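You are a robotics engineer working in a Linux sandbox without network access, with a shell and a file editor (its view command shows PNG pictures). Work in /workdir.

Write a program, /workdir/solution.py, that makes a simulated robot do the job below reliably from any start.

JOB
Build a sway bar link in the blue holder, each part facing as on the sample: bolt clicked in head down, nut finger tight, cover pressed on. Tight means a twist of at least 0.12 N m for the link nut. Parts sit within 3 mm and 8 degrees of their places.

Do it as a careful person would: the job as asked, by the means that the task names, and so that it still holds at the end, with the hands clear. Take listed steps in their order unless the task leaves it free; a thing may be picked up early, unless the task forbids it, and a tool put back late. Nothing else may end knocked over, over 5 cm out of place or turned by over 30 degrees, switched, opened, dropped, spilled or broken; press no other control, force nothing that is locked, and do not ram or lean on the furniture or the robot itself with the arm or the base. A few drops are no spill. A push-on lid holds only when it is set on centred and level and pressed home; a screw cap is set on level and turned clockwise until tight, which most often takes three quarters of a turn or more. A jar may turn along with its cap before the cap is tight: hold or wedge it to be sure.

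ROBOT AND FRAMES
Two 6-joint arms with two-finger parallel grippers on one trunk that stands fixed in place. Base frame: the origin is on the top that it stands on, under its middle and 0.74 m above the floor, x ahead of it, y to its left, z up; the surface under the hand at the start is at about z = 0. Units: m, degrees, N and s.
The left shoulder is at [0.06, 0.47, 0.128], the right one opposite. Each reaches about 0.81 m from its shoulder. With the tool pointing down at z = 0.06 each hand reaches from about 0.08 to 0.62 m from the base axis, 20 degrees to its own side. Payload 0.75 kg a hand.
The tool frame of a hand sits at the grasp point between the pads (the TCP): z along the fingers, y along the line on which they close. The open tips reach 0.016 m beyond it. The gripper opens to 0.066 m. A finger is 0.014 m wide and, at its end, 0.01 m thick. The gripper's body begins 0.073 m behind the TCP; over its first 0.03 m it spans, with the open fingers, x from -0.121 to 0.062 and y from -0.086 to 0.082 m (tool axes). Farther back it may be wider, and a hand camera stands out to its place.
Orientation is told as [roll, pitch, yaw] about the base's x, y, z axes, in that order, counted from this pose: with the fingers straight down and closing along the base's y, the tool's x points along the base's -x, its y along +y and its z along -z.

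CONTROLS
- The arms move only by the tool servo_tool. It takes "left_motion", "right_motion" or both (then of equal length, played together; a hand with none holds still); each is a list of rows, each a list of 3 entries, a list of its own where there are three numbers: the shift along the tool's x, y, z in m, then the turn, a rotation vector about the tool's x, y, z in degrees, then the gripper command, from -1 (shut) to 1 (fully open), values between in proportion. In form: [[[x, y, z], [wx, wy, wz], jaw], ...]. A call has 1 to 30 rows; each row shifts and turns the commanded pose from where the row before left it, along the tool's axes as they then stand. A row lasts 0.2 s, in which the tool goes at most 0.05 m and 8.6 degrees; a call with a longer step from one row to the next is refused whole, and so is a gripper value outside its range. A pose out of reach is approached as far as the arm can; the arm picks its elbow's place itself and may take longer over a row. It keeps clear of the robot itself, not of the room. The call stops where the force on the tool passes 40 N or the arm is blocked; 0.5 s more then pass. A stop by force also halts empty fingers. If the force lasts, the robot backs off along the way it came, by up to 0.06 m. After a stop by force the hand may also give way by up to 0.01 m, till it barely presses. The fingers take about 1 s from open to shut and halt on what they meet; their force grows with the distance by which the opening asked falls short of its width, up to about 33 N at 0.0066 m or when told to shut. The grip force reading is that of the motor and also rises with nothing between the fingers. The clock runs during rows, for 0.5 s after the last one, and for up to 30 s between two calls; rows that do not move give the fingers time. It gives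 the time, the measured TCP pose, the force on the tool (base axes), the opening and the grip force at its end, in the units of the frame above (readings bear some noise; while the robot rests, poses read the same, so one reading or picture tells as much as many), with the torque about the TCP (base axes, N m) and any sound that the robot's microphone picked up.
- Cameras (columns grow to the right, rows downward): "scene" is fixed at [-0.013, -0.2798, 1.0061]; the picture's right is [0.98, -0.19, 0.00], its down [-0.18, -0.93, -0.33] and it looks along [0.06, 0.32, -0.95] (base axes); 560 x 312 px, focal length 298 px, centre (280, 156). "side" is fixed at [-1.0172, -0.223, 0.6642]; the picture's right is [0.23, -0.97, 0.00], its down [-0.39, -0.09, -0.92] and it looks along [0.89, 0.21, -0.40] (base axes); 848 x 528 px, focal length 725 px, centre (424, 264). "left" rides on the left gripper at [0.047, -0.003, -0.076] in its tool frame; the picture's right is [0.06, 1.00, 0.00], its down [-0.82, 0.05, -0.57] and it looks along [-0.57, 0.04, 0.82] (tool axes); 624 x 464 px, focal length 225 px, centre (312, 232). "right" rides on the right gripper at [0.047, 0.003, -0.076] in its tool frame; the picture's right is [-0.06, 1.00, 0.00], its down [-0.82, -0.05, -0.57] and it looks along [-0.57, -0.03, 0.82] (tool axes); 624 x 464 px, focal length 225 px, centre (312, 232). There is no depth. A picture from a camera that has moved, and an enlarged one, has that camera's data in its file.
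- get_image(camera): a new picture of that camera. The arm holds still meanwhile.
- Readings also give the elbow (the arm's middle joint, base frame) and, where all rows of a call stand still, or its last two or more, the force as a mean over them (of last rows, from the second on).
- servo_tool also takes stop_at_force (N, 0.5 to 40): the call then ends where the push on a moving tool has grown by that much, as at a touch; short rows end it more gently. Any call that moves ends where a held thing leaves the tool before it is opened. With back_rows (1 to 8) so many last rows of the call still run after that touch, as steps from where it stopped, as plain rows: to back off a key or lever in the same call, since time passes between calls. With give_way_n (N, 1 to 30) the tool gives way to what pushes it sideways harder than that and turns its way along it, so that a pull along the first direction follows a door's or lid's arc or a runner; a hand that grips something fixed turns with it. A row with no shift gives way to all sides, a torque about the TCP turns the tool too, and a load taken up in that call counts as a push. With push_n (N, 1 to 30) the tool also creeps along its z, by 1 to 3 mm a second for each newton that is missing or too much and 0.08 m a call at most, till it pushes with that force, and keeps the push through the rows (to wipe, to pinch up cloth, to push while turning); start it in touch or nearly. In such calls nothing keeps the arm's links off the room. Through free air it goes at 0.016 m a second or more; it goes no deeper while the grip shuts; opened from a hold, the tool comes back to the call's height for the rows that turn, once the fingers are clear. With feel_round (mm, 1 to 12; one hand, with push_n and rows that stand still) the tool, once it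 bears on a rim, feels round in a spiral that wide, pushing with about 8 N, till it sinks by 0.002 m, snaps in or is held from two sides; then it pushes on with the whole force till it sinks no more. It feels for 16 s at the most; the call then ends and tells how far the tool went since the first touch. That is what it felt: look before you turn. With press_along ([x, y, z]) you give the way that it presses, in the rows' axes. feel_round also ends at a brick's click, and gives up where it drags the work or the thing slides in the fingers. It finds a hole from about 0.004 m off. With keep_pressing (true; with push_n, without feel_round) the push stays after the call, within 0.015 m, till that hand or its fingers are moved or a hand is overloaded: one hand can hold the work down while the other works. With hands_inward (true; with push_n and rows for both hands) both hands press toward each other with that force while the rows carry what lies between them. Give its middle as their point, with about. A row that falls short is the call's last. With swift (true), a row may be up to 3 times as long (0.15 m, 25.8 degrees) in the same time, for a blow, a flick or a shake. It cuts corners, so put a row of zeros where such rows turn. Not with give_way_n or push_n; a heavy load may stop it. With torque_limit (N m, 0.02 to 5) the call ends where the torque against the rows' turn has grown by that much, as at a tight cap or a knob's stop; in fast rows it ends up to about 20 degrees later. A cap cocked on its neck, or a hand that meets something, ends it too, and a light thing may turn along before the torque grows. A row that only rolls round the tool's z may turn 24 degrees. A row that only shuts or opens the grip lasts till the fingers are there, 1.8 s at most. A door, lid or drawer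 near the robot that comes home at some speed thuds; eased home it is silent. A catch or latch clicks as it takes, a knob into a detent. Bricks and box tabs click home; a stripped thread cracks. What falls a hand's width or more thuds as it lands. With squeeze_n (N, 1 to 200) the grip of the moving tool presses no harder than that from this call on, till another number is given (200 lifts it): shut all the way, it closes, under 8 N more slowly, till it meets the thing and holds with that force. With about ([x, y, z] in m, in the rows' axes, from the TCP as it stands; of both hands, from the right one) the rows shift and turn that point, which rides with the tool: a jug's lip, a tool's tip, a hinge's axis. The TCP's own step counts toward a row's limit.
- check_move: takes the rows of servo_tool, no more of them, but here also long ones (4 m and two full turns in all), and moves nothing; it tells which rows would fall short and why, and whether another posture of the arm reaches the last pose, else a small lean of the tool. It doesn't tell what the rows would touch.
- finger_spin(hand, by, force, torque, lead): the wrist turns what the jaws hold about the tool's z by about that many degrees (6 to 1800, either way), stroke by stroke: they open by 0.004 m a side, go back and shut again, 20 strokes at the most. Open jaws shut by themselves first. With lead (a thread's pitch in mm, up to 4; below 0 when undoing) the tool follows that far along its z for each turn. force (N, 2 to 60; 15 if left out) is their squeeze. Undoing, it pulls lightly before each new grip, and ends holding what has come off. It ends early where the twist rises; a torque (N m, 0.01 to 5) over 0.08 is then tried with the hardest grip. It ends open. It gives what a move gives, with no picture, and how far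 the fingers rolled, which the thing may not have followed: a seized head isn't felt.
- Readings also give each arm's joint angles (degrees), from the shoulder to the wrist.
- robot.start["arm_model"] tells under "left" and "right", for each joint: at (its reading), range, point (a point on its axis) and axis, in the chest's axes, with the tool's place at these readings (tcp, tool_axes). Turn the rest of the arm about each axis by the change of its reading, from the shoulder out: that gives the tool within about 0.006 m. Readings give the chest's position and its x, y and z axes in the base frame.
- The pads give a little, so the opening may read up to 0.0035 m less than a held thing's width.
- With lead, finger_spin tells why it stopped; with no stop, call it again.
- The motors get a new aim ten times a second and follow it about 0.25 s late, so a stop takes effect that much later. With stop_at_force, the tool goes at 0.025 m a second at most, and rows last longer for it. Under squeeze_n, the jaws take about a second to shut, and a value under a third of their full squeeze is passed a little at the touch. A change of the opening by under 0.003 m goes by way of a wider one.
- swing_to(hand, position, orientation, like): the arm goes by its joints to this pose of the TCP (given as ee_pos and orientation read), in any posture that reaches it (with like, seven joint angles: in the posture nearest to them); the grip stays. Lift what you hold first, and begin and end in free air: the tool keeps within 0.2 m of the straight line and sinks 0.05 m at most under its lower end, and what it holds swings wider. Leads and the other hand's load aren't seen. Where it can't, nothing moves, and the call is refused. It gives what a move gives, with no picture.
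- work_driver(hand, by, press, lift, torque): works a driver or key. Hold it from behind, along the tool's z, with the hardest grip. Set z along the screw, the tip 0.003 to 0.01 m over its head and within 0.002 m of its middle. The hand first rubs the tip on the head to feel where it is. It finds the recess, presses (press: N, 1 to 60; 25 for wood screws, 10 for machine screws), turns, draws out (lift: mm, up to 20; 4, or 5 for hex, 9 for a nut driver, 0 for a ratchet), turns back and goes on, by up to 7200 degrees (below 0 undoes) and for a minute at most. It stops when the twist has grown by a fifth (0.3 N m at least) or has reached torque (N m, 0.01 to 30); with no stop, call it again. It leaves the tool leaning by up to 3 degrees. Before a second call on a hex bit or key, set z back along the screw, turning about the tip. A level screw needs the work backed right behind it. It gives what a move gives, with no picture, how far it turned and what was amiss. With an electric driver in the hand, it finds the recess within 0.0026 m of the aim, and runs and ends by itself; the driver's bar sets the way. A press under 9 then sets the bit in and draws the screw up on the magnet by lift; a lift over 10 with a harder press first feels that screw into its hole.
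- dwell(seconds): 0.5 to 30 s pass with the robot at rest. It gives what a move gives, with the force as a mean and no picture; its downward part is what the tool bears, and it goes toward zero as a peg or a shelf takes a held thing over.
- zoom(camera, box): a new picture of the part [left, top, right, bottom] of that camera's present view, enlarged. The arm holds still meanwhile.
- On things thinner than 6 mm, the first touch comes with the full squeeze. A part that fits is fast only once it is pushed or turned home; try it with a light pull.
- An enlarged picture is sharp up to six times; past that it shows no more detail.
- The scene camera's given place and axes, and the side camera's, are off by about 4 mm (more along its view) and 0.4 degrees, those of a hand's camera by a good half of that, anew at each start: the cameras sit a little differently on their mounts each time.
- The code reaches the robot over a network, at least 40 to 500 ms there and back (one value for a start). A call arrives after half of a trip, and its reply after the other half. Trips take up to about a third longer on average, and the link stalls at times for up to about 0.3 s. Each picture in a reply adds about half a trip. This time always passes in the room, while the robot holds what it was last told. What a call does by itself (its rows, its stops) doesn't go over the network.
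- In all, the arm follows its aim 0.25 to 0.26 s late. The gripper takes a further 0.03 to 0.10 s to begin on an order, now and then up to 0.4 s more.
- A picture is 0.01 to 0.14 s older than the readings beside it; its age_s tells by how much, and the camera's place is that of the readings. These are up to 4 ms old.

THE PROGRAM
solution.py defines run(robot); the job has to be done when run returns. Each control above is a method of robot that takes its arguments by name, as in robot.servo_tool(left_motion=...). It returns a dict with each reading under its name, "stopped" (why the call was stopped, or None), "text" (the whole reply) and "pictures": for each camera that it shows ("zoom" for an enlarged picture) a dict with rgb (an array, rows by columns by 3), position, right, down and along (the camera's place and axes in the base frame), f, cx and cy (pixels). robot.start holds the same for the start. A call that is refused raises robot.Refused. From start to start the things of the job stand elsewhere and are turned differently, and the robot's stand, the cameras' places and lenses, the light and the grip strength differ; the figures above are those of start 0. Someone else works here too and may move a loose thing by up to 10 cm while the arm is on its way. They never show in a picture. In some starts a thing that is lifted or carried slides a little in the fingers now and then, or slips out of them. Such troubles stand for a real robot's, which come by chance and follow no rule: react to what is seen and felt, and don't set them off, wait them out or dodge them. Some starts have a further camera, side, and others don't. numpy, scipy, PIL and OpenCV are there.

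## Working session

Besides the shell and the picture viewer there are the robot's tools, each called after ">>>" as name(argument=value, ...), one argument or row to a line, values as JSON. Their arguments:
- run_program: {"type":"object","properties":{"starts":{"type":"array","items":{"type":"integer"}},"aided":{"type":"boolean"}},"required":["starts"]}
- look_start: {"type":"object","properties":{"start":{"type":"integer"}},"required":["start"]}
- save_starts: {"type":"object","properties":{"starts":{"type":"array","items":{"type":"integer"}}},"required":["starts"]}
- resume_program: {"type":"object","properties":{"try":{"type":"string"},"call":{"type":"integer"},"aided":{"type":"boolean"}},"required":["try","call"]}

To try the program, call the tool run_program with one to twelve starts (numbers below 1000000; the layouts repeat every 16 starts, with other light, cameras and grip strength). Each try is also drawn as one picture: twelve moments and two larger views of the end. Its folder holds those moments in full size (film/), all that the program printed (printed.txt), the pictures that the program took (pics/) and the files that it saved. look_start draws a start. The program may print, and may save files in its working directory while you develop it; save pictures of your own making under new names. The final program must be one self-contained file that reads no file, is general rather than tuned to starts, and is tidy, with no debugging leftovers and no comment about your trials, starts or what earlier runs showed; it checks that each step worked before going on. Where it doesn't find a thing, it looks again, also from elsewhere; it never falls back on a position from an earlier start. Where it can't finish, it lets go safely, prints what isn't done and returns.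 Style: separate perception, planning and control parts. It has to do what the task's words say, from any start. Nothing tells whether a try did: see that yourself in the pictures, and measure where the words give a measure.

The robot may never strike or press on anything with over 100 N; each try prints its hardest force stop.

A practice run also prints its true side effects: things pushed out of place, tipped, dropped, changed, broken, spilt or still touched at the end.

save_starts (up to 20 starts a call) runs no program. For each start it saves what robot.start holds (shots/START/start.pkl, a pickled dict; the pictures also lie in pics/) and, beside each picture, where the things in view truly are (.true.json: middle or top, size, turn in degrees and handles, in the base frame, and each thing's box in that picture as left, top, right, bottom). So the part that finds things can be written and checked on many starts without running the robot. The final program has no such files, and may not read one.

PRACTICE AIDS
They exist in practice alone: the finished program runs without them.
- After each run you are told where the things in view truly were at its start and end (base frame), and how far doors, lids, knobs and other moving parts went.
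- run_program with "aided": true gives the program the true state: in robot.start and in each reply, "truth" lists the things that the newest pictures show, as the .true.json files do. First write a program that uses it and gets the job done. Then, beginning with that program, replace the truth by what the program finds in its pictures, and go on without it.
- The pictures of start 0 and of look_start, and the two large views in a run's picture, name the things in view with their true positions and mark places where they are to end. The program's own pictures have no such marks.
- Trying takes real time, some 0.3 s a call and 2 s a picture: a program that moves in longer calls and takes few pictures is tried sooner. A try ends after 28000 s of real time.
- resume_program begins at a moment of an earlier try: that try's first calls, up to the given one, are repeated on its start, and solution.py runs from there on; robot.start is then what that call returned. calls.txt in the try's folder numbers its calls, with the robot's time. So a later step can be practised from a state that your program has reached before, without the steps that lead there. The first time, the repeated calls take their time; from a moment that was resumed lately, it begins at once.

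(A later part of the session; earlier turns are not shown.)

```bash
cd /workdir; ls; wc -l src/*; cat src/a1_geom.py src/a2_arm.py
```

```text
dev
pics
runs
shots
solution.py
src
start0
tmp
  106 src/a1_geom.py
   53 src/a2_arm.py
  131 src/b_shapes.py
  202 src/c_fit.py
   81 src/d_models.py
  136 src/e_calib.py
   78 src/f_eyes.py
  198 src/g_detect.py
  193 src/h_space.py
  147 src/i_scene.py
  115 src/j_plan.py
  169 src/k_hand.py
   81 src/l_rig.py
   56 src/m_skills.py
 1746 total
import numpy as np
import cv2
from scipy.linalg import block_diag
from scipy.spatial.distance import cdist
from scipy.spatial.transform import Rotation

MM = 0.001
DEG = np.pi / 180
UP = np.array([0.0, 0.0, 1.0])


# ======================================================================
# Geometry
# ======================================================================

def norm(v):
    return float(np.linalg.norm(v))


def unit(v):
    return np.asarray(v, float) / max(norm(v), 1e-12)


def flat(v):
    return np.array([v[0], v[1], 0.0])


def heading(angle):
    return np.array([np.cos(angle), np.sin(angle), 0.0])


def wrap(angle, period=2 * np.pi):
    return (angle + period / 2) % period - period / 2


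def angle_between(a, b):
    return float(np.arccos(np.clip(unit(a) @ unit(b), -1, 1)))


def rot(vector):
    return cv2.Rodrigues(np.asarray(vector, float))[0]


def rotvec(matrix):
    return Rotation.from_matrix(matrix).as_rotvec()


def rot_y(a):
    c, s = np.cos(a), np.sin(a)
    return np.array([[c, 0, s], [0, 1, 0], [-s, 0, c]])


def rot_z(a):
    c, s = np.cos(a), np.sin(a)
    return np.array([[c, -s, 0], [s, c, 0], [0, 0, 1]])


def turn_onto(a, b):
    """The shortest rotation that takes direction a to direction b."""
    axis = np.cross(a, b)
    if norm(axis) < 1e-9:
        axis = np.cross(a, [1, 0, 0] if abs(unit(a)[0]) < 0.9 else [0, 1, 0])
    return rot(unit(axis) * angle_between(a, b))


class Pose:
    """A rigid transform; a * b chains two, and calling one maps points."""

    def __init__(self, R=None, p=(0, 0, 0)):
        self.R = np.eye(3) if R is None else np.array(R, float)
        self.p = np.array(p, float)

    def __mul__(self, other):
        return Pose(self.R @ other.R, self.R @ other.p + self.p)

    def __call__(self, points):
        return np.asarray(points, float) @ self.R.T + self.p

    @property
    def inv(self):
        return Pose(self.R.T, -self.R.T @ self.p)

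    @property
    def axis(self):
        return self.R[:, 2]

    @property
    def yaw(self):
        return float(np.arctan2(self.R[1, 0], self.R[0, 0]))

    def moved(self, shift):
        return Pose(self.R, self.p + shift)

    def nudged(self, step):
        return Pose(rot(step[3:]) @ self.R, self.p + step[:3])

    def minus(self, other):
        """The step with which other.nudged gives this pose."""
        return np.r_[self.p - other.p, rotvec(self.R @ other.R.T)]

    def toward(self, other, share):
        return self.nudged(share * other.minus(self))


def pose_along(axis, point):
    return Pose(turn_onto(UP, axis), point)


# ======================================================================
# Geometry: the arms' joints
# ======================================================================

SIDES = ("left", "right")
SHOULDER = {"left": np.array([0.06, 0.47, 0.128]), "right": np.array([0.06, -0.47, 0.128])}
UPPER_ARM, UPPER_ARM_BEND = np.hypot(0.3, 0.05955), np.arctan2(0.05955, 0.3)
FOREARM, HAND_LENGTH = 0.3, 0.1997
JOINT_LOW = np.array([-175, -104, 2, -175, -105, -175]) * DEG
JOINT_HIGH = np.array([175, 70, 178, 175, 126, 175]) * DEG
DOWN = np.diag([-1.0, 1.0, -1.0])


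def elbow_at(side, q):
    return SHOULDER[side] + rot_z(q[0]) @ rot_y(q[1] + UPPER_ARM_BEND)[:, 2] * UPPER_ARM


def tool_at(side, q):
    forearm = rot_z(q[0]) @ rot_y(q[1] + q[2])
    R = forearm @ rot_z(q[3]) @ rot_y(q[4]) @ rot_z(q[5])
    return Pose(R, elbow_at(side, q) + forearm[:, 2] * FOREARM + R[:, 2] * HAND_LENGTH)


def joints_for(side, pose):
    """The joint angles, elbow up and wrist bent down, that put the tool at a pose; None beyond reach."""
    wrist = pose.p - pose.axis * HAND_LENGTH - SHOULDER[side]
    waist, out = np.arctan2(wrist[1], wrist[0]), np.hypot(wrist[0], wrist[1])
    cosine = (wrist @ wrist - UPPER_ARM ** 2 - FOREARM ** 2) / (2 * UPPER_ARM * FOREARM)
    if abs(cosine) > 1:
        return None
    bend = np.arccos(cosine)
    lean = np.arctan2(out, wrist[2]) - np.arctan2(FOREARM * np.sin(bend), UPPER_ARM + FOREARM * cosine)
    M = (rot_z(waist) @ rot_y(lean + bend)).T @ pose.R
    return np.array([waist, lean - UPPER_ARM_BEND, bend + UPPER_ARM_BEND, np.arctan2(M[1, 2], M[0, 2]),
                     np.arccos(np.clip(M[2, 2], -1, 1)), np.arctan2(M[2, 1], -M[2, 0])])


def told_pose(reply, side):
    R = Rotation.from_euler("xyz", reply[side + "_orientation"], degrees=True).as_matrix() @ DOWN
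    return Pose(R, reply[side + "_ee_pos"])


def grip_axes(yaw, pitch=0.0):
    """Tool axes that point down, turned by yaw; with pitch the wrist leans to the hand camera's side."""
    return rot_z(yaw) @ rot_y(-pitch) @ DOWN


def joint_slope(side, q, point):
    """How a point of the tool moves for a turn of each joint."""
    here = tool_at(side, q)(point)
    return np.transpose([(tool_at(side, q + step)(point) - here) / 1e-6 for step in np.eye(6) * 1e-6])
```

```bash
cd /workdir; cat src/b_shapes.py src/c_fit.py
```

```text
# ======================================================================
# Perception: solid models of the things, and their edges as seen from an eye
# ======================================================================

class Lathe:
    """A solid of revolution about z from a counter-clockwise (r, z) outline in mm."""

    CELL = 0.1 * MM

    def __init__(self, outline, at=(0, 0), crease=24 * DEG):
        self.outline = np.array(outline, float) * MM
        self.at = np.r_[at, 0.0] * MM
        side = np.roll(self.outline, -1, axis=0) - self.outline
        self.length = np.linalg.norm(side, axis=1)
        self.normal = np.c_[side[:, 1], -side[:, 0]] / self.length[:, None]
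        self.sharp = (self.normal * np.roll(self.normal, 1, axis=0)).sum(1) < np.cos(crease)
        self.low = self.outline[:, 1].min()
        cells = np.round((self.outline - [0, self.low]) / self.CELL).astype(np.int32) + [0, 4]
        solid = np.zeros(cells.max(0)[::-1] + 5, np.uint8)
        cv2.fillPoly(solid, [cells], 1)
        self.solid = cv2.erode(solid, np.ones((3, 3))).astype(bool)

    def inside(self, points):
        q = points - self.at
        i = np.clip((q[..., 2] - self.low) / self.CELL + 4.5, 0, self.solid.shape[0] - 1).astype(int)
        j = np.minimum(np.hypot(q[..., 0], q[..., 1]) / self.CELL + 0.5, self.solid.shape[1] - 1).astype(int)
        return self.solid[i, j]

    def edges(self, eye, step):
        eye = eye - self.at
        reach, bearing = np.hypot(eye[0], eye[1]), np.arctan2(eye[1], eye[0])
        points, tangents = [], []
        for k, (r, z) in enumerate(self.outline):
            if r > 0:
                a = bearing + np.linspace(0, 2 * np.pi, max(12, int(2 * np.pi * r / step)), endpoint=False)
                front = [nr * (reach * np.cos(a - bearing) - r) + nz * (eye[2] - z) > 0
                         for nr, nz in (self.normal[k - 1], self.normal[k])]
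                a = a[(front[0] | front[1]) if self.sharp[k] else (front[0] != front[1])]
                points.append(np.c_[r * np.cos(a), r * np.sin(a), np.full(len(a), z)])
                tangents.append(np.c_[-np.sin(a), np.cos(a), 0 * a])
            nr, nz = self.normal[k]
            grazing = (nr * r + nz * (z - eye[2])) / (nr * reach) if nr * reach > 1e-9 else 2
            if abs(grazing) < 1:
                n = max(1, int(self.length[k] / step))
                side = self.outline[(k + 1) % len(self.outline)] - (r, z)
                rz = (r, z) + np.outer((np.arange(n) + 0.5) / n, side)
                for a in (bearing - np.arccos(grazing), bearing + np.arccos(grazing)):
                    points.append(np.outer(rz[:, 0], heading(a)) + np.outer(rz[:, 1], UP))
                    tangents.append(np.tile(unit(side[0] * heading(a) + side[1] * UP), (n, 1)))
        return np.vstack(points) + self.at, np.vstack(tangents)


class Wire:
    """Straight edges that hide nothing."""

    def __init__(self, corners):
        corners = np.array(corners, float) * MM
        self.lines = list(zip(corners[:-1], corners[1:]))

    def inside(self, points):
        return np.zeros(points.shape[:-1], bool)

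    def edges(self, eye, step):
        points, tangents = [], []
        for a, b in self.lines:
            n = max(1, int(norm(b - a) / step))
            points.append(a + np.outer((np.arange(n) + 0.5) / n, b - a))
            tangents.append(np.tile(unit(b - a), (n, 1)))
        return np.vstack(points), np.vstack(tangents)


class Prism(Wire):
    """A convex solid between a counter-clockwise polygon at one height and the same or another one above, in mm."""

    def __init__(self, polygon, low, high, top=None, skin=0.12 * MM):
        below = np.c_[polygon, np.full(len(polygon), low)] * MM
        above = np.c_[polygon if top is None else top, np.full(len(polygon), high)] * MM
        sides = np.cross(np.roll(below, -1, axis=0) - below, above - below)
        self.normal = np.vstack([sides / np.linalg.norm(sides, axis=1)[:, None], -UP, UP])
        self.offset = (self.normal * np.vstack([below, below[0], above[0]])).sum(1) - skin
        self.lines = list(zip(below, above))
        for ring in (below, above):
            self.lines += list(zip(ring, np.roll(ring, -1, axis=0)))

    def inside(self, points):
        return (points @ self.normal.T < self.offset).all(-1)


class Shape:
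    """Solids, less pockets, in the thing's own frame."""

    MARCH = np.r_[0.3:3:0.3, 3:30:0.7, 30:60:2.0, 60:200:6] * MM

    def __init__(self, solids, pockets=()):
        self.solids, self.pockets = list(solids), list(pockets)
        points = np.vstack([s.edges(np.array([1.0, 0.3, 1.0]), 3 * MM)[0] for s in self.solids])
        self.low, self.high = points.min(0), points.max(0)
        self.size = norm(self.high - self.low)

    def inside(self, points):
        filled = np.any([s.inside(points) for s in self.solids], axis=0)
        for pocket in self.pockets:
            filled &= ~pocket.inside(points)
        return filled

    def hides(self, points, eye, march=None):
        """Which of the points this shape hides from the eye."""
        march = self.MARCH[self.MARCH < self.size] if march is None else march
        way = eye - points
        way /= np.linalg.norm(way, axis=1)[:, None]
        return self.inside(points[:, None] + march[:, None] * way[:, None]).any(1)

    def edges(self, eye, step):
        found = [s.edges(eye, step) for s in self.solids + self.pockets]
        points, tangents = (np.vstack(x) for x in zip(*found))
        seen = ~self.hides(points, eye)
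        return points[seen], tangents[seen]


def hexagon(across_flats, at=(0, 0), turn=30 * DEG):
    return [heading(turn + k * 60 * DEG)[:2] * across_flats / np.sqrt(3) + at for k in range(6)]


def rectangle(width, length):
    return [(x * width / 2, y * length / 2) for x, y in ((1, -1), (1, 1), (-1, 1), (-1, -1))]


def post(radius, low, high, at=(0, 0)):
    return Lathe([(0, low), (radius, low), (radius, high), (0, high)], at)


# ======================================================================
# Perception: pictures, and fitting a model's edges to them
# ======================================================================

class View:
    """A picture with its lens and the pose that its camera is believed to have."""

    def __init__(self, picture, source=None):
        self.source, self.q = source, None
        self.rgb = np.ascontiguousarray(picture["rgb"])
        self.f = float(picture["f"])
        self.centre = np.array([picture["cx"], picture["cy"]], float)
        self.size = np.array(self.rgb.shape[1::-1])
        axes = np.array([picture["right"], picture["down"], picture["along"]], float).T
        self.told = Pose(Rotation.from_matrix(axes).as_matrix(), picture["position"])
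        self.pose = self.told
        self.blind = np.zeros(self.rgb.shape[:2], bool)
        self.tone = np.sqrt(self.rgb.astype(np.float32) + 6)
        self.blurred = {}

    def pixels(self, points):
        q = self.pose.inv(points)
        return self.centre + self.f * q[..., :2] / np.maximum(q[..., 2:], 1e-3)

    def ray(self, pixel):
        pixel = np.asarray(pixel, float)
        return np.concatenate([(pixel - self.centre) / self.f, np.ones_like(pixel[..., :1])], -1) @ self.pose.R.T

    def at_height(self, pixel, z):
        way = self.ray(pixel)
        return self.pose.p + way * (z - self.pose.p[2]) / way[..., 2:]

    def pixel_size(self, point):
        return max(self.pose.inv(point)[2], 0.02) / self.f

    def shows(self, points, margin=2):
        uv = self.pixels(points)
        ok = (uv > margin).all(-1) & (uv < self.size - margin).all(-1)
        ij = np.clip(uv, 0, self.size - 1).astype(int)
        return ok & ~self.blind[ij[..., 1], ij[..., 0]]

    def sample(self, uv, blur):
        if blur not in self.blurred:
            self.blurred[blur] = cv2.GaussianBlur(self.tone, (0, 0), blur)
        uv = (uv - 0.5).astype(np.float32)
        return cv2.remap(self.blurred[blur], uv[..., 0], uv[..., 1], cv2.INTER_LINEAR,
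                         borderMode=cv2.BORDER_REPLICATE)


class Fit:
    """A fitted pose in the base frame and in the camera's, the share of edges that were found, and how firm it is."""

    def __init__(self, view, pose, score=0.0, information=None, count=0):
        self.pose, self.seen, self.score, self.count = pose, view.pose.inv * pose, score, count
        self.information = np.zeros((6, 6)) if information is None else information


def spread(shift, tilt, spin=None, axis=UP):
    """The information matrix of a pose that is known to so many m and radians."""
    information = np.zeros((6, 6))
    information[:3, :3] = np.diag(1 / np.broadcast_to(shift, 3) ** 2)
    along = np.outer(axis, axis)
    information[3:, 3:] = (np.eye(3) - along) / tilt ** 2 + along / (spin or tilt) ** 2
    return information


def visible_edges(view, shape, pose, hiders=(), spacing=5):
    """Points on the edges that the view shows of a shape, with their pixels and normals there."""
    step = spacing * view.pixel_size(pose((shape.low + shape.high) / 2))
    points, tangents = shape.edges(pose.inv(view.pose.p), min(step, shape.size / 25))
    points, tangents = pose(points), tangents @ pose.R.T
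    keep = view.shows(points)
    for hider in hiders:
        keep &= ~hider(points, view.pose.p)
    points, tangents = points[keep], tangents[keep]
    uv = view.pixels(points)
    along = view.pixels(points + 1e-4 * tangents) - uv
    along /= np.maximum(np.linalg.norm(along, axis=1), 1e-9)[:, None]
    return points, uv, np.c_[-along[:, 1], along[:, 0]]


def hidden_by(shape, pose):
    """A test of which points a shape at a pose hides from an eye."""
    def test(points, eye):
        if len(points) == 0:
            return np.zeros(0, bool)
        local, eye = pose.inv(points), pose.inv(eye)
        way = eye - local
        way /= np.linalg.norm(way, axis=1)[:, None]
        nearest = (((shape.low + shape.high) / 2 - local) * way).sum(1)
        march = nearest[:, None] + np.linspace(-0.5, 0.5, 60) * shape.size
        return (shape.inside(local[:, None] + march[..., None] * way[:, None]) & (march > 0.3 * MM)).any(1)
    return test


def edge_strength(view, uv, normals, reach, stride=1.0):
    """How strongly the picture changes across each edge point, at offsets along its normal."""
    offsets = np.arange(-reach - 1, reach + 2) * stride
    line = uv[:, None] + offsets[:, None] * normals[:, None]
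    side = 1.5 * np.c_[normals[:, 1], -normals[:, 0]][:, None]
    blur = 0.7 if stride < 1.5 else 1.5
    middle, left, right = (view.sample(line + k * side, blur) for k in (0, -1, 1))
    profile = (middle + left + right) / 3
    across = np.linalg.norm(profile[:, 2:] - profile[:, :-2], axis=2) / 2
    along = np.linalg.norm(left - right, axis=2)[:, 1:-1] / 3 * stride
    return offsets[1:-1], np.maximum(across - 0.7 * along, 0)


def find_edges(view, uv, normals, scatter):
    """For each edge point the offset of the likeliest edge along its normal, and a weight of 0 to 1."""
    stride = max(1.0, scatter / 5)
    offsets, strength = edge_strength(view, uv, normals, int(2.5 * scatter / stride) + 2, stride)
    before, here, after = strength[:, :-2], strength[:, 1:-1], strength[:, 2:]
    peak = (here >= before) & (here > after)
    clear = np.maximum(here - 0.5 * np.median(strength, axis=1)[:, None], 0)
    worth = peak * clear / (clear + EDGE_CONTRAST)
    best = (worth * np.exp(-0.5 * (offsets[1:-1] / (1.3 * scatter)) ** 2)).argmax(1)
    rows = np.arange(len(uv))
    a, b, c = before[rows, best], here[rows, best], after[rows, best]
    fine = np.clip(0.5 * (a - c) / np.minimum(a - 2 * b + c, -1e-6), -0.5, 0.5)
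    return offsets[1:-1][best] + fine * stride, worth[rows, best]


EDGE_CONTRAST = 0.2


def edge_jacobian(view, points, normals, origin):
    """Pixels by which edge points move along their normals for a step of the pose about origin."""
    q = view.pose.inv(points)
    slope = np.c_[normals, -(normals * q[:, :2]).sum(1) / q[:, 2]] * view.f / q[:, 2:]
    slope = slope @ view.pose.R.T
    return np.c_[slope, np.cross(points - origin, slope)]


def fit_edges(view, shape, pose, prior, scatters=(6, 4, 2.5, 1.5, 1.2), hiders=(), anchor=None):
    """Refine a pose until the shape's edges lie on the picture's; prior ties it to the anchor."""
    anchor = anchor or pose
    information, score, points = np.zeros((6, 6)), 0.0, []
    for scatter in scatters:
        points, uv, normals = visible_edges(view, shape, pose, hiders)
        if len(points) < 12:
            return Fit(view, pose)
        found, worth = find_edges(view, uv, normals, scatter)
        jacobian = edge_jacobian(view, points, normals, pose.p)
        drift, step = pose.minus(anchor), np.zeros(6)
        noise = max(0.35, 0.25 * scatter) ** 2 * max(1.0, len(points) / 30)
        for _ in range(6):
            miss = found - jacobian @ step
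            weight = worth / (1 + (miss / (0.6 * scatter)) ** 2) ** 2
            information = jacobian.T @ (jacobian * weight[:, None]) / noise
            step = np.linalg.solve(information + prior, jacobian.T @ (weight * found) / noise - prior @ drift)
        pose = pose.nudged(step)
        score = float(np.mean(worth * np.exp(-0.5 * (found - jacobian @ step) ** 2)))
    return Fit(view, pose, score, information, len(points))


def slide_to_edges(view, shape, pose, reach, hiders=(), keep=3):
    """The best places for a shape when it is slid across the picture by up to reach (m)."""
    points, uv, normals = visible_edges(view, shape, pose, hiders, spacing=7)
    if len(points) < 12:
        return [pose]
    middle = points.mean(0)
    scale = view.pixel_size(middle)
    shrink = float(np.clip(shape.size / scale / 130, 1, 4))
    small = cv2.resize(view.tone, None, fx=1 / shrink, fy=1 / shrink, interpolation=cv2.INTER_AREA)
    small = cv2.GaussianBlur(small, (0, 0), 0.7)
    gx, gy = (cv2.Sobel(small, cv2.CV_32F, *d) / 8 for d in ((1, 0), (0, 1)))
    span = int(reach / scale / shrink) + 1
    total = np.zeros((2 * span + 1, 2 * span + 1), np.float32)
    sector = np.round(np.arctan2(normals[:, 1], normals[:, 0]) / (np.pi / 8)).astype(int) % 8
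    for k in np.unique(sector):
        c, s = np.cos(k * np.pi / 8), np.sin(k * np.pi / 8)
        across = np.linalg.norm(gx * c + gy * s, axis=2) - np.linalg.norm(gy * c - gx * s, axis=2)
        across = np.maximum(across, 0)
        layer = cv2.GaussianBlur(across / (across + 1.5 * EDGE_CONTRAST), (0, 0), 1.0)
        layer = np.pad(layer.astype(np.float32), span + 1)
        for u, v in (uv[sector == k] / shrink).astype(int) + 1:
            total += layer[v:v + 2 * span + 1, u:u + 2 * span + 1]
    peaks = np.argwhere(total == cv2.dilate(total, np.ones((5, 5))))
    peaks = peaks[np.argsort(-total[peaks[:, 0], peaks[:, 1]])][:keep]
    return [pose.moved(view.pose.R[:, :2] @ (peak[::-1] - span) * shrink * scale) for peak in peaks]


def locate(view, shape, pose, prior, reach, hiders=(), keep=3, shakes=()):
    """Search within reach of a pose and return the best fit; shakes are steps that may free it of false edges."""
    def worth(fit):
        return fit.score * np.sqrt(fit.count)
    best = max((fit_edges(view, shape, start, prior, hiders=hiders)
                for start in slide_to_edges(view, shape, pose, reach, hiders, keep)), key=worth)
    for step in shakes:
        best = max(best, fit_edges(view, shape, best.pose.nudged(step), prior, hiders=hiders), key=worth)
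    return best


def depth_shakes(view, pose, share=0.025):
    return [np.r_[sign * share * (pose.p - view.pose.p), 0, 0, 0] for sign in (1, -1)]


def turn_shakes(angle):
    return [sign * angle * np.eye(6)[k] for k in (3, 4, 5) for sign in (1, -1)]
```

```bash
cd /workdir; cat src/d_models.py src/e_calib.py src/f_eyes.py
```

```text
# ======================================================================
# Perception: the things of the job (sizes in mm, z along each part's axis)
# ======================================================================

def bore(radius, low, high):
    pocket = post(radius, low, high)
    pocket.solid = cv2.dilate(pocket.solid.astype(np.uint8), np.ones((5, 5))).astype(bool)
    return pocket


def peg(at, top):
    return Lathe([(0, 9), (7.5, 9), (7.5, 19), (4, 19), (4, top), (0, top)], at)


WASHER_SHAPE = Shape([Lathe([(5.37, -3.5), (12.39, -3.5), (16.34, 0.52), (16.34, 3.46), (15.08, 3.46), (12.08, -1.52),
                             (5.37, -1.52)])])
BUSHING_SHAPE = Shape([Lathe([(6.52, -10.2), (10.43, -10.2), (12.94, -6.1), (13.86, -2.6), (13.86, 4.74), (13.09, 5.67),
                              (8.89, 5.67), (8.89, 9.66), (8.44, 10.16), (6.25, 10.16), (5.2, 8.2), (5.2, -8.2)],
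                             crease=48 * DEG)])
SPACER_SHAPE = Shape([Lathe([(5.39, -27.5), (7.56, -27.5), (8.02, -26.9), (8.02, 26.9), (7.56, 27.5), (5.39, 27.5)])])
COVER_SHAPE = Shape([Lathe([(10.5, -8.4), (12.91, -8.4), (12.91, 6.95), (11.4, 8.4), (0, 8.4), (0, 6), (10.5, 6)])])
NUT_SHAPE = Shape([Prism(hexagon(17.08), -4, 4)], [bore(5.37, -4, 4)])
BOLT_SHAPE = Shape([Prism(hexagon(16), -82, -75.6),
                    Lathe([(0, -75.6), (5, -75.6), (5, 53.4), (4.87, 53.5), (4.87, 80.73), (3.89, 82), (0, 82)])])
BOLT_END = Shape([Lathe([(0, -16.6), (4.87, -16.6), (4.87, 10.73), (3.89, 12), (0, 12)])])
HOLDER = Shape([Prism(rectangle(69.4, 109.4), 0, 7.7), post(12, 8, 29)]
               + [post(7, 8, 9.3, (0, y)) for y in (-42, 42)]
               + [Prism(hexagon(10, (0, y), 0), 9.3, 14) for y in (-42, 42)],
               [Prism(hexagon(17.1, turn=0), 23, 29, skin=-0.05 * MM)])
BOARD = Shape([Prism(rectangle(140, 210), 0, 9)])
BOLT_CUP = Shape([Lathe([(10, 9), (14, 9), (14, 34), (10, 34)], (-30, 65))])
BOLT_BOARD = Shape(BOARD.solids + BOLT_CUP.solids + [peg((-30, 0), 33), peg((35, -65), 25)])
NUT_BOARD = Shape(BOARD.solids + [peg((-30, 0), 25), post(8, 9, 11.5, (35, -65))])


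class Kind:
    """A kind of part: its shape and colour, and the (tilt in degrees, height in mm) at which it can lie."""

    def __init__(self, name, shape, colour, count, width, rests, two_ended=False):
        self.name, self.shape, self.colour, self.count = name, shape, colour, count
        self.width, self.rests, self.two_ended = width * MM, rests, two_ended
        self.radius, self.half = max(shape.high[:2]), shape.high[2]


WASHER = Kind("washer", WASHER_SHAPE, "gold", 4, 32, [(0, 3.5), (180, 3.3)])
BUSHING = Kind("bushing", BUSHING_SHAPE, "red", 4, 27, [(0, 10), (180, 10), (90, 13.5), (60, 13), (120, 13)])
SPACER = Kind("spacer", SPACER_SHAPE, "black", 1, 15, [(0, 27.5), (90, 7.5)], two_ended=True)
COVER = Kind("cover", COVER_SHAPE, "yellow", 1, 25, [(0, 8.5), (180, 8.3), (90, 12.5)])
NUT = Kind("nut", NUT_SHAPE, "steel", 1, 17, [(0, 4), (90, 8.5)], two_ended=True)
BOLT = Kind("bolt", BOLT_SHAPE, "steel", 1, 10, [(91, 6.5)])
KINDS = (BUSHING, COVER, SPACER, WASHER, NUT, BOLT)
FLIPPED = rot_y(np.pi)
FIXTURES = {"holder": HOLDER, "bolt board": BOLT_BOARD, "nut board": NUT_BOARD}
SHARED_PEGS = [(BUSHING, Pose(FLIPPED, (0.035, 0.065, 0.029))), (WASHER, Pose(None, (0.035, 0, 0.0225))),
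               (WASHER, Pose(FLIPPED, (-0.03, -0.065, 0.018)))]
PEGGED = {"bolt board": SHARED_PEGS + [(BOLT, Pose(None, (-0.03, 0.065, 0.091)))],
          "nut board": SHARED_PEGS + [(NUT, Pose(None, (-0.03, 0.065, 0.023)))], "holder": []}
STUDS = {"holder": [(0, 0, 12, 29), (0, 42, 7, 14), (0, -42, 7, 14)],
         "bolt board": [(-30, 65, 14, 34), (35, 65, 6, 33), (35, 0, 6, 26), (-30, -65, 6, 26), (-30, 0, 7, 33), (35, -65, 7, 25)],
         "nut board": [(-30, 65, 6, 26), (35, 65, 6, 33), (35, 0, 6, 26), (-30, -65, 6, 26), (-30, 0, 7, 25), (35, -65, 8, 12)]}
SAMPLE = Shape([Prism(rectangle(84, 84), 0, 22), post(20, 22, 192)])
POLE = Shape([Prism(hexagon(38), 95, 600, hexagon(38, (-184, 0))), post(52, 0, 50), post(42, 50, 85), post(30, 85, 112)])
ARM_FOOT = Shape([post(112, 0, 20), post(66, 20, 200), Prism(np.array(rectangle(140, 104)) - (135, 0), 0, 72)])
TIP_X, TIP_Z = 2.4 * MM, 16.7 * MM


def fingertips(width):
    """The outline that the hand's camera shows of its two fingertips, in the tool's frame."""
    outline = np.array([(12.9, 8.9, -5.3), (7.6, 1.85, 16.7), (7.6, 0, 16.7), (-2.8, 0, 16.7), (-8.1, 1.55, -5.3)])
    return Shape([Wire((outline + [0, width / MM / 2, 0]) * [1, sign, 1]) for sign in (-1, 1)])


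def fingers(width):
    """A shape that holds both fingers, in the tool's frame."""
    def section(sign, x_low, x_high, y_low, y_high):
        corners = [(x_high, y_low), (x_high, y_high), (x_low, y_high), (x_low, y_low)]
        return [(x, sign * (y + width / MM / 2)) for x, y in corners][::sign]
    return Shape([Prism(section(sign, -25.5, 30.5, 5.8, 34), -73, 17.2, section(sign, -3.2, 8.0, -0.4, 2.4))
                  for sign in (-1, 1)])


# ======================================================================
# Perception: where the hands and cameras truly are, learnt from the pictures
# ======================================================================

class Unknown:
    """Some numbers that are to be estimated, with a first guess and how far it may be off."""

    def __init__(self, span, sigma, guess):
        self.span, self.sigma = span, np.array(sigma, float)
        self.guess = np.zeros(len(sigma)) + guess
        self.value = self.guess.copy()


class Sighting:
    """A pose that a camera saw: a fixture's, or without a place that of the camera's own fingertips."""

    def __init__(self, view, fit, place, noise):
        self.source, self.q, self.told, self.place = view.source, view.q, view.told, place
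        self.seen, self.score = fit.seen, fit.score
        self.weight = np.linalg.cholesky(np.linalg.inv(noise)).T


def standing(place):
    x, y, yaw = place.value
    return Pose(rot_z(yaw), (x, y, 0))


class Calibration:
    """Joint offsets, camera mounts and the fixtures' places, fitted to all sightings so far."""

    GATE = 6.0

    def __init__(self, start):
        self.unknowns, self.sightings, self.places, self.cover = [], [], {}, np.zeros((0, 0))
        self.told_mount = {side: told_pose(start, side).inv * View(start["pictures"][side]).told for side in SIDES}
        self.offsets = {side: self.unknown([1.6 * DEG] * 6) for side in SIDES}
        self.mounts = {side: self.unknown([4 * MM] * 3 + [0.25 * DEG] * 3) for side in SIDES}
        self.mounts["scene"] = self.unknown([6 * MM] * 3 + [0.5 * DEG] * 3)

    def unknown(self, sigma, guess=0.0):
        self.unknowns.append(Unknown(np.arange(len(sigma)) + len(self.cover), sigma, guess))
        self.cover = block_diag(self.cover, np.diag(np.square(sigma)))
        return self.unknowns[-1]

    def slip(self, side):
        """True less read joint angles."""
        return self.offsets[side].value

    def tool(self, side, q):
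        return tool_at(side, q + self.slip(side))

    def mount(self, side):
        return self.told_mount[side].nudged(self.mounts[side].value)

    def camera(self, view):
        if view.source in SIDES:
            return self.tool(view.source, view.q) * self.mount(view.source)
        return view.told.nudged(self.mounts[view.source].value)

    def adopt(self, view):
        """Give a view its camera's true pose."""
        if view.source in SIDES:
            view.q = joints_for(view.source, view.told * self.told_mount[view.source].inv)
        view.pose = self.camera(view)
        return view

    def landmark(self, name):
        return standing(self.places[name])

    def place_landmark(self, name, pose):
        self.places[name] = self.unknown([30 * MM, 30 * MM, 10 * DEG], (pose.p[0], pose.p[1], pose.yaw))

    def slope(self, function, source, place=None):
        """A function's value, and its derivative by the unknowns of a camera and a place."""
        here = function()
        slope = np.zeros((len(here), len(self.cover)))
        for unknown in filter(None, (self.offsets.get(source), self.mounts[source], place)):
            for k, column in enumerate(unknown.span):
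                unknown.value[k] += 1e-6
                slope[:, column] = (function() - here) / 1e-6
                unknown.value[k] -= 1e-6
        return here, slope

    def miss(self, sighting):
        def function():
            if sighting.place is None:
                return (self.mount(sighting.source) * sighting.seen).p
            return (self.camera(sighting) * sighting.seen).minus(standing(sighting.place))
        return self.slope(function, sighting.source, sighting.place)

    def doubt(self, view, name):
        """How far (m) a fixture may lie from where the view's camera expects it."""
        _, slope = self.slope(lambda: self.camera(view).inv(self.landmark(name).p), view.source, self.places[name])
        return float(np.sqrt(np.linalg.eigvalsh(slope @ self.cover @ slope.T)[-1]))

    def learn(self, view, fit, name=None):
        """Take in a fit of a fixture, or of the fingertips, unless it is at odds with all else."""
        if name is None:
            noise = np.eye(3) * (0.3 * MM) ** 2
        else:
            ray = np.r_[fit.pose.p - view.pose.p, 0, 0, 0]
            scale, tilt = np.array((0.008, 1.0 * DEG) if name == "holder" else (0.003, 0.2 * DEG)) * max(1, 2.5 * norm(ray))
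            noise = (np.linalg.inv(fit.information + spread(0.1, 1.0)) + np.outer(ray, ray) * scale ** 2
                     + np.linalg.inv(spread(0.35 * MM, tilt, 0.2 * DEG)))
        sighting = Sighting(view, fit, self.places.get(name), noise)
        miss, slope = self.miss(sighting)
        surprise = np.sqrt(miss @ np.linalg.solve(slope @ self.cover @ slope.T + noise, miss))
        self.last = (surprise, miss)
        if surprise > self.GATE:
            poorer = [s for s in self.sightings if s.source == view.source and s.place is sighting.place
                      and s.score < fit.score - 0.1]
            self.sightings = [s for s in self.sightings if s not in poorer]
            if poorer:
                self.solve()
            return bool(poorer) and self.learn(view, fit, name)
        self.sightings.append(sighting)
        self.solve()
        view.pose = self.camera(view)
        return True

    def solve(self):
        prior = np.concatenate([unknown.sigma for unknown in self.unknowns]) ** -2
        for turn in range(3):
            information = np.diag(prior)
            pull = prior * np.concatenate([unknown.guess - unknown.value for unknown in self.unknowns])
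            for sighting in self.sightings:
                miss, slope = (sighting.weight @ x for x in self.miss(sighting))
                trust = 1.0 if turn == 0 and sighting is self.sightings[-1] else 1 / (1 + miss @ miss / 25)
                information = information + trust * slope.T @ slope
                pull -= trust * slope.T @ miss
            self.cover = np.linalg.inv(information)
            step = self.cover @ pull
            for unknown in self.unknowns:
                unknown.value += step[unknown.span]


# ======================================================================
# Perception: taking pictures
# ======================================================================

def corners(shape, pose):
    return pose(np.array(np.meshgrid(*zip(shape.low, shape.high))).reshape(3, -1).T)


class Eyes:
    """Takes pictures and gives them their cameras' true poses."""

    def __init__(self, robot, calibration, hands):
        self.robot, self.calibration, self.hands = robot, calibration, hands
        self.lenses = {name: View(picture, name) for name, picture in robot.start["pictures"].items()}

    def lens(self, camera):
        """The camera's whole view as it is placed now, for telling what it would show."""
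        view = self.lenses[camera]
        view.q = self.hands[camera].q if camera in SIDES else None
        view.pose = self.calibration.camera(view)
        return self.masked(view)

    def masked(self, view):
        if view.source in SIDES:
            tool, mask = self.calibration.tool(view.source, view.q), np.zeros(view.blind.shape, np.uint8)
            for finger in fingers(self.hands[view.source].width).solids:
                outline = view.pixels(tool([a + share * (b - a) for a, b in finger.lines[:4] for share in (0.1, 1)]))
                cv2.fillConvexPoly(mask, cv2.convexHull(outline.astype(np.int32)), 1)
            view.blind = cv2.dilate(mask, np.ones((5, 5))) > 0
        return view

    def whole(self, camera):
        picture = self.robot.get_image(camera=camera)["pictures"][camera]
        return self.masked(self.calibration.adopt(View(picture, camera)))

    def enlarged(self, camera, box):
        picture = self.robot.zoom(camera=camera, box=[int(round(x)) for x in box])["pictures"]["zoom"]
        return self.masked(self.calibration.adopt(View(picture, camera)))

    def at(self, camera, points, margin):
        """An enlarged picture that holds the points, with a margin (m) around them."""
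        lens = self.lens(camera)
        uv = np.clip(lens.pixels(points), 0, lens.size)
        extent = np.ptp(uv, axis=0) + 2 * margin / lens.pixel_size(np.mean(points, axis=0))
        half = np.clip((extent / lens.size).max(), 1 / 6, 1) * lens.size / 2
        middle = np.clip((uv.min(0) + uv.max(0)) / 2, half, lens.size - half)
        return self.enlarged(camera, np.r_[middle - half, middle + half])

    def mosaic(self, camera, points, detail):
        """Enlarged pictures, joined to one that holds the points at so many m a pixel."""
        lens = self.whole(camera)
        gain = float(np.clip(lens.pixel_size(np.mean(points, axis=0)) / detail, 1, 6))
        uv = np.clip(lens.pixels(points), 0, lens.size)
        low, high, tile = np.floor(uv.min(0)), np.ceil(uv.max(0)), np.round(lens.size / gain)
        wanted = np.zeros(lens.size[::-1], np.uint8)
        cv2.fillConvexPoly(wanted, cv2.convexHull(uv.astype(np.int32)), 1)
        canvas = np.zeros((*np.round((high - low) * gain).astype(int)[::-1], 3), np.uint8)
        filled, centre = np.zeros(canvas.shape[:2], bool), (lens.centre - low) * gain
        for top in np.arange(low[1], high[1] - 2, tile[1] - 1):
            used = np.flatnonzero(wanted[int(top):int(top + tile[1])].any(0))
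            for left in np.arange(used[0], used[-1] - 2, tile[0] - 1):
                corner = np.minimum((left, top), lens.size - tile)
                view = self.enlarged(camera, np.r_[corner, corner + tile])
                scale = lens.f * gain / view.f
                warp = np.c_[np.eye(2) * scale, centre - 0.5 - scale * (view.centre - 0.5)]
                covered = cv2.warpAffine(np.ones(view.blind.shape, np.float32), warp, canvas.shape[1::-1]) > 0.99
                (u0, v0), (u1, v1) = corner.astype(int), (corner + tile).astype(int)
                exposure = lens.rgb[v0:v1, u0:u1].mean((0, 1)) / np.maximum(view.rgb.mean((0, 1)), 1)
                even = np.clip(view.rgb * exposure, 0, 255).astype(np.uint8)
                canvas[covered] = cv2.warpAffine(even, warp, canvas.shape[1::-1])[covered]
                filled |= covered
        told = lens.told
        view = View(dict(rgb=canvas, f=lens.f * gain, cx=centre[0], cy=centre[1], position=told.p,
                         right=told.R[:, 0], down=told.R[:, 1], along=told.R[:, 2]), camera)
        self.masked(self.calibration.adopt(view)).blind |= ~filled
        return view
```

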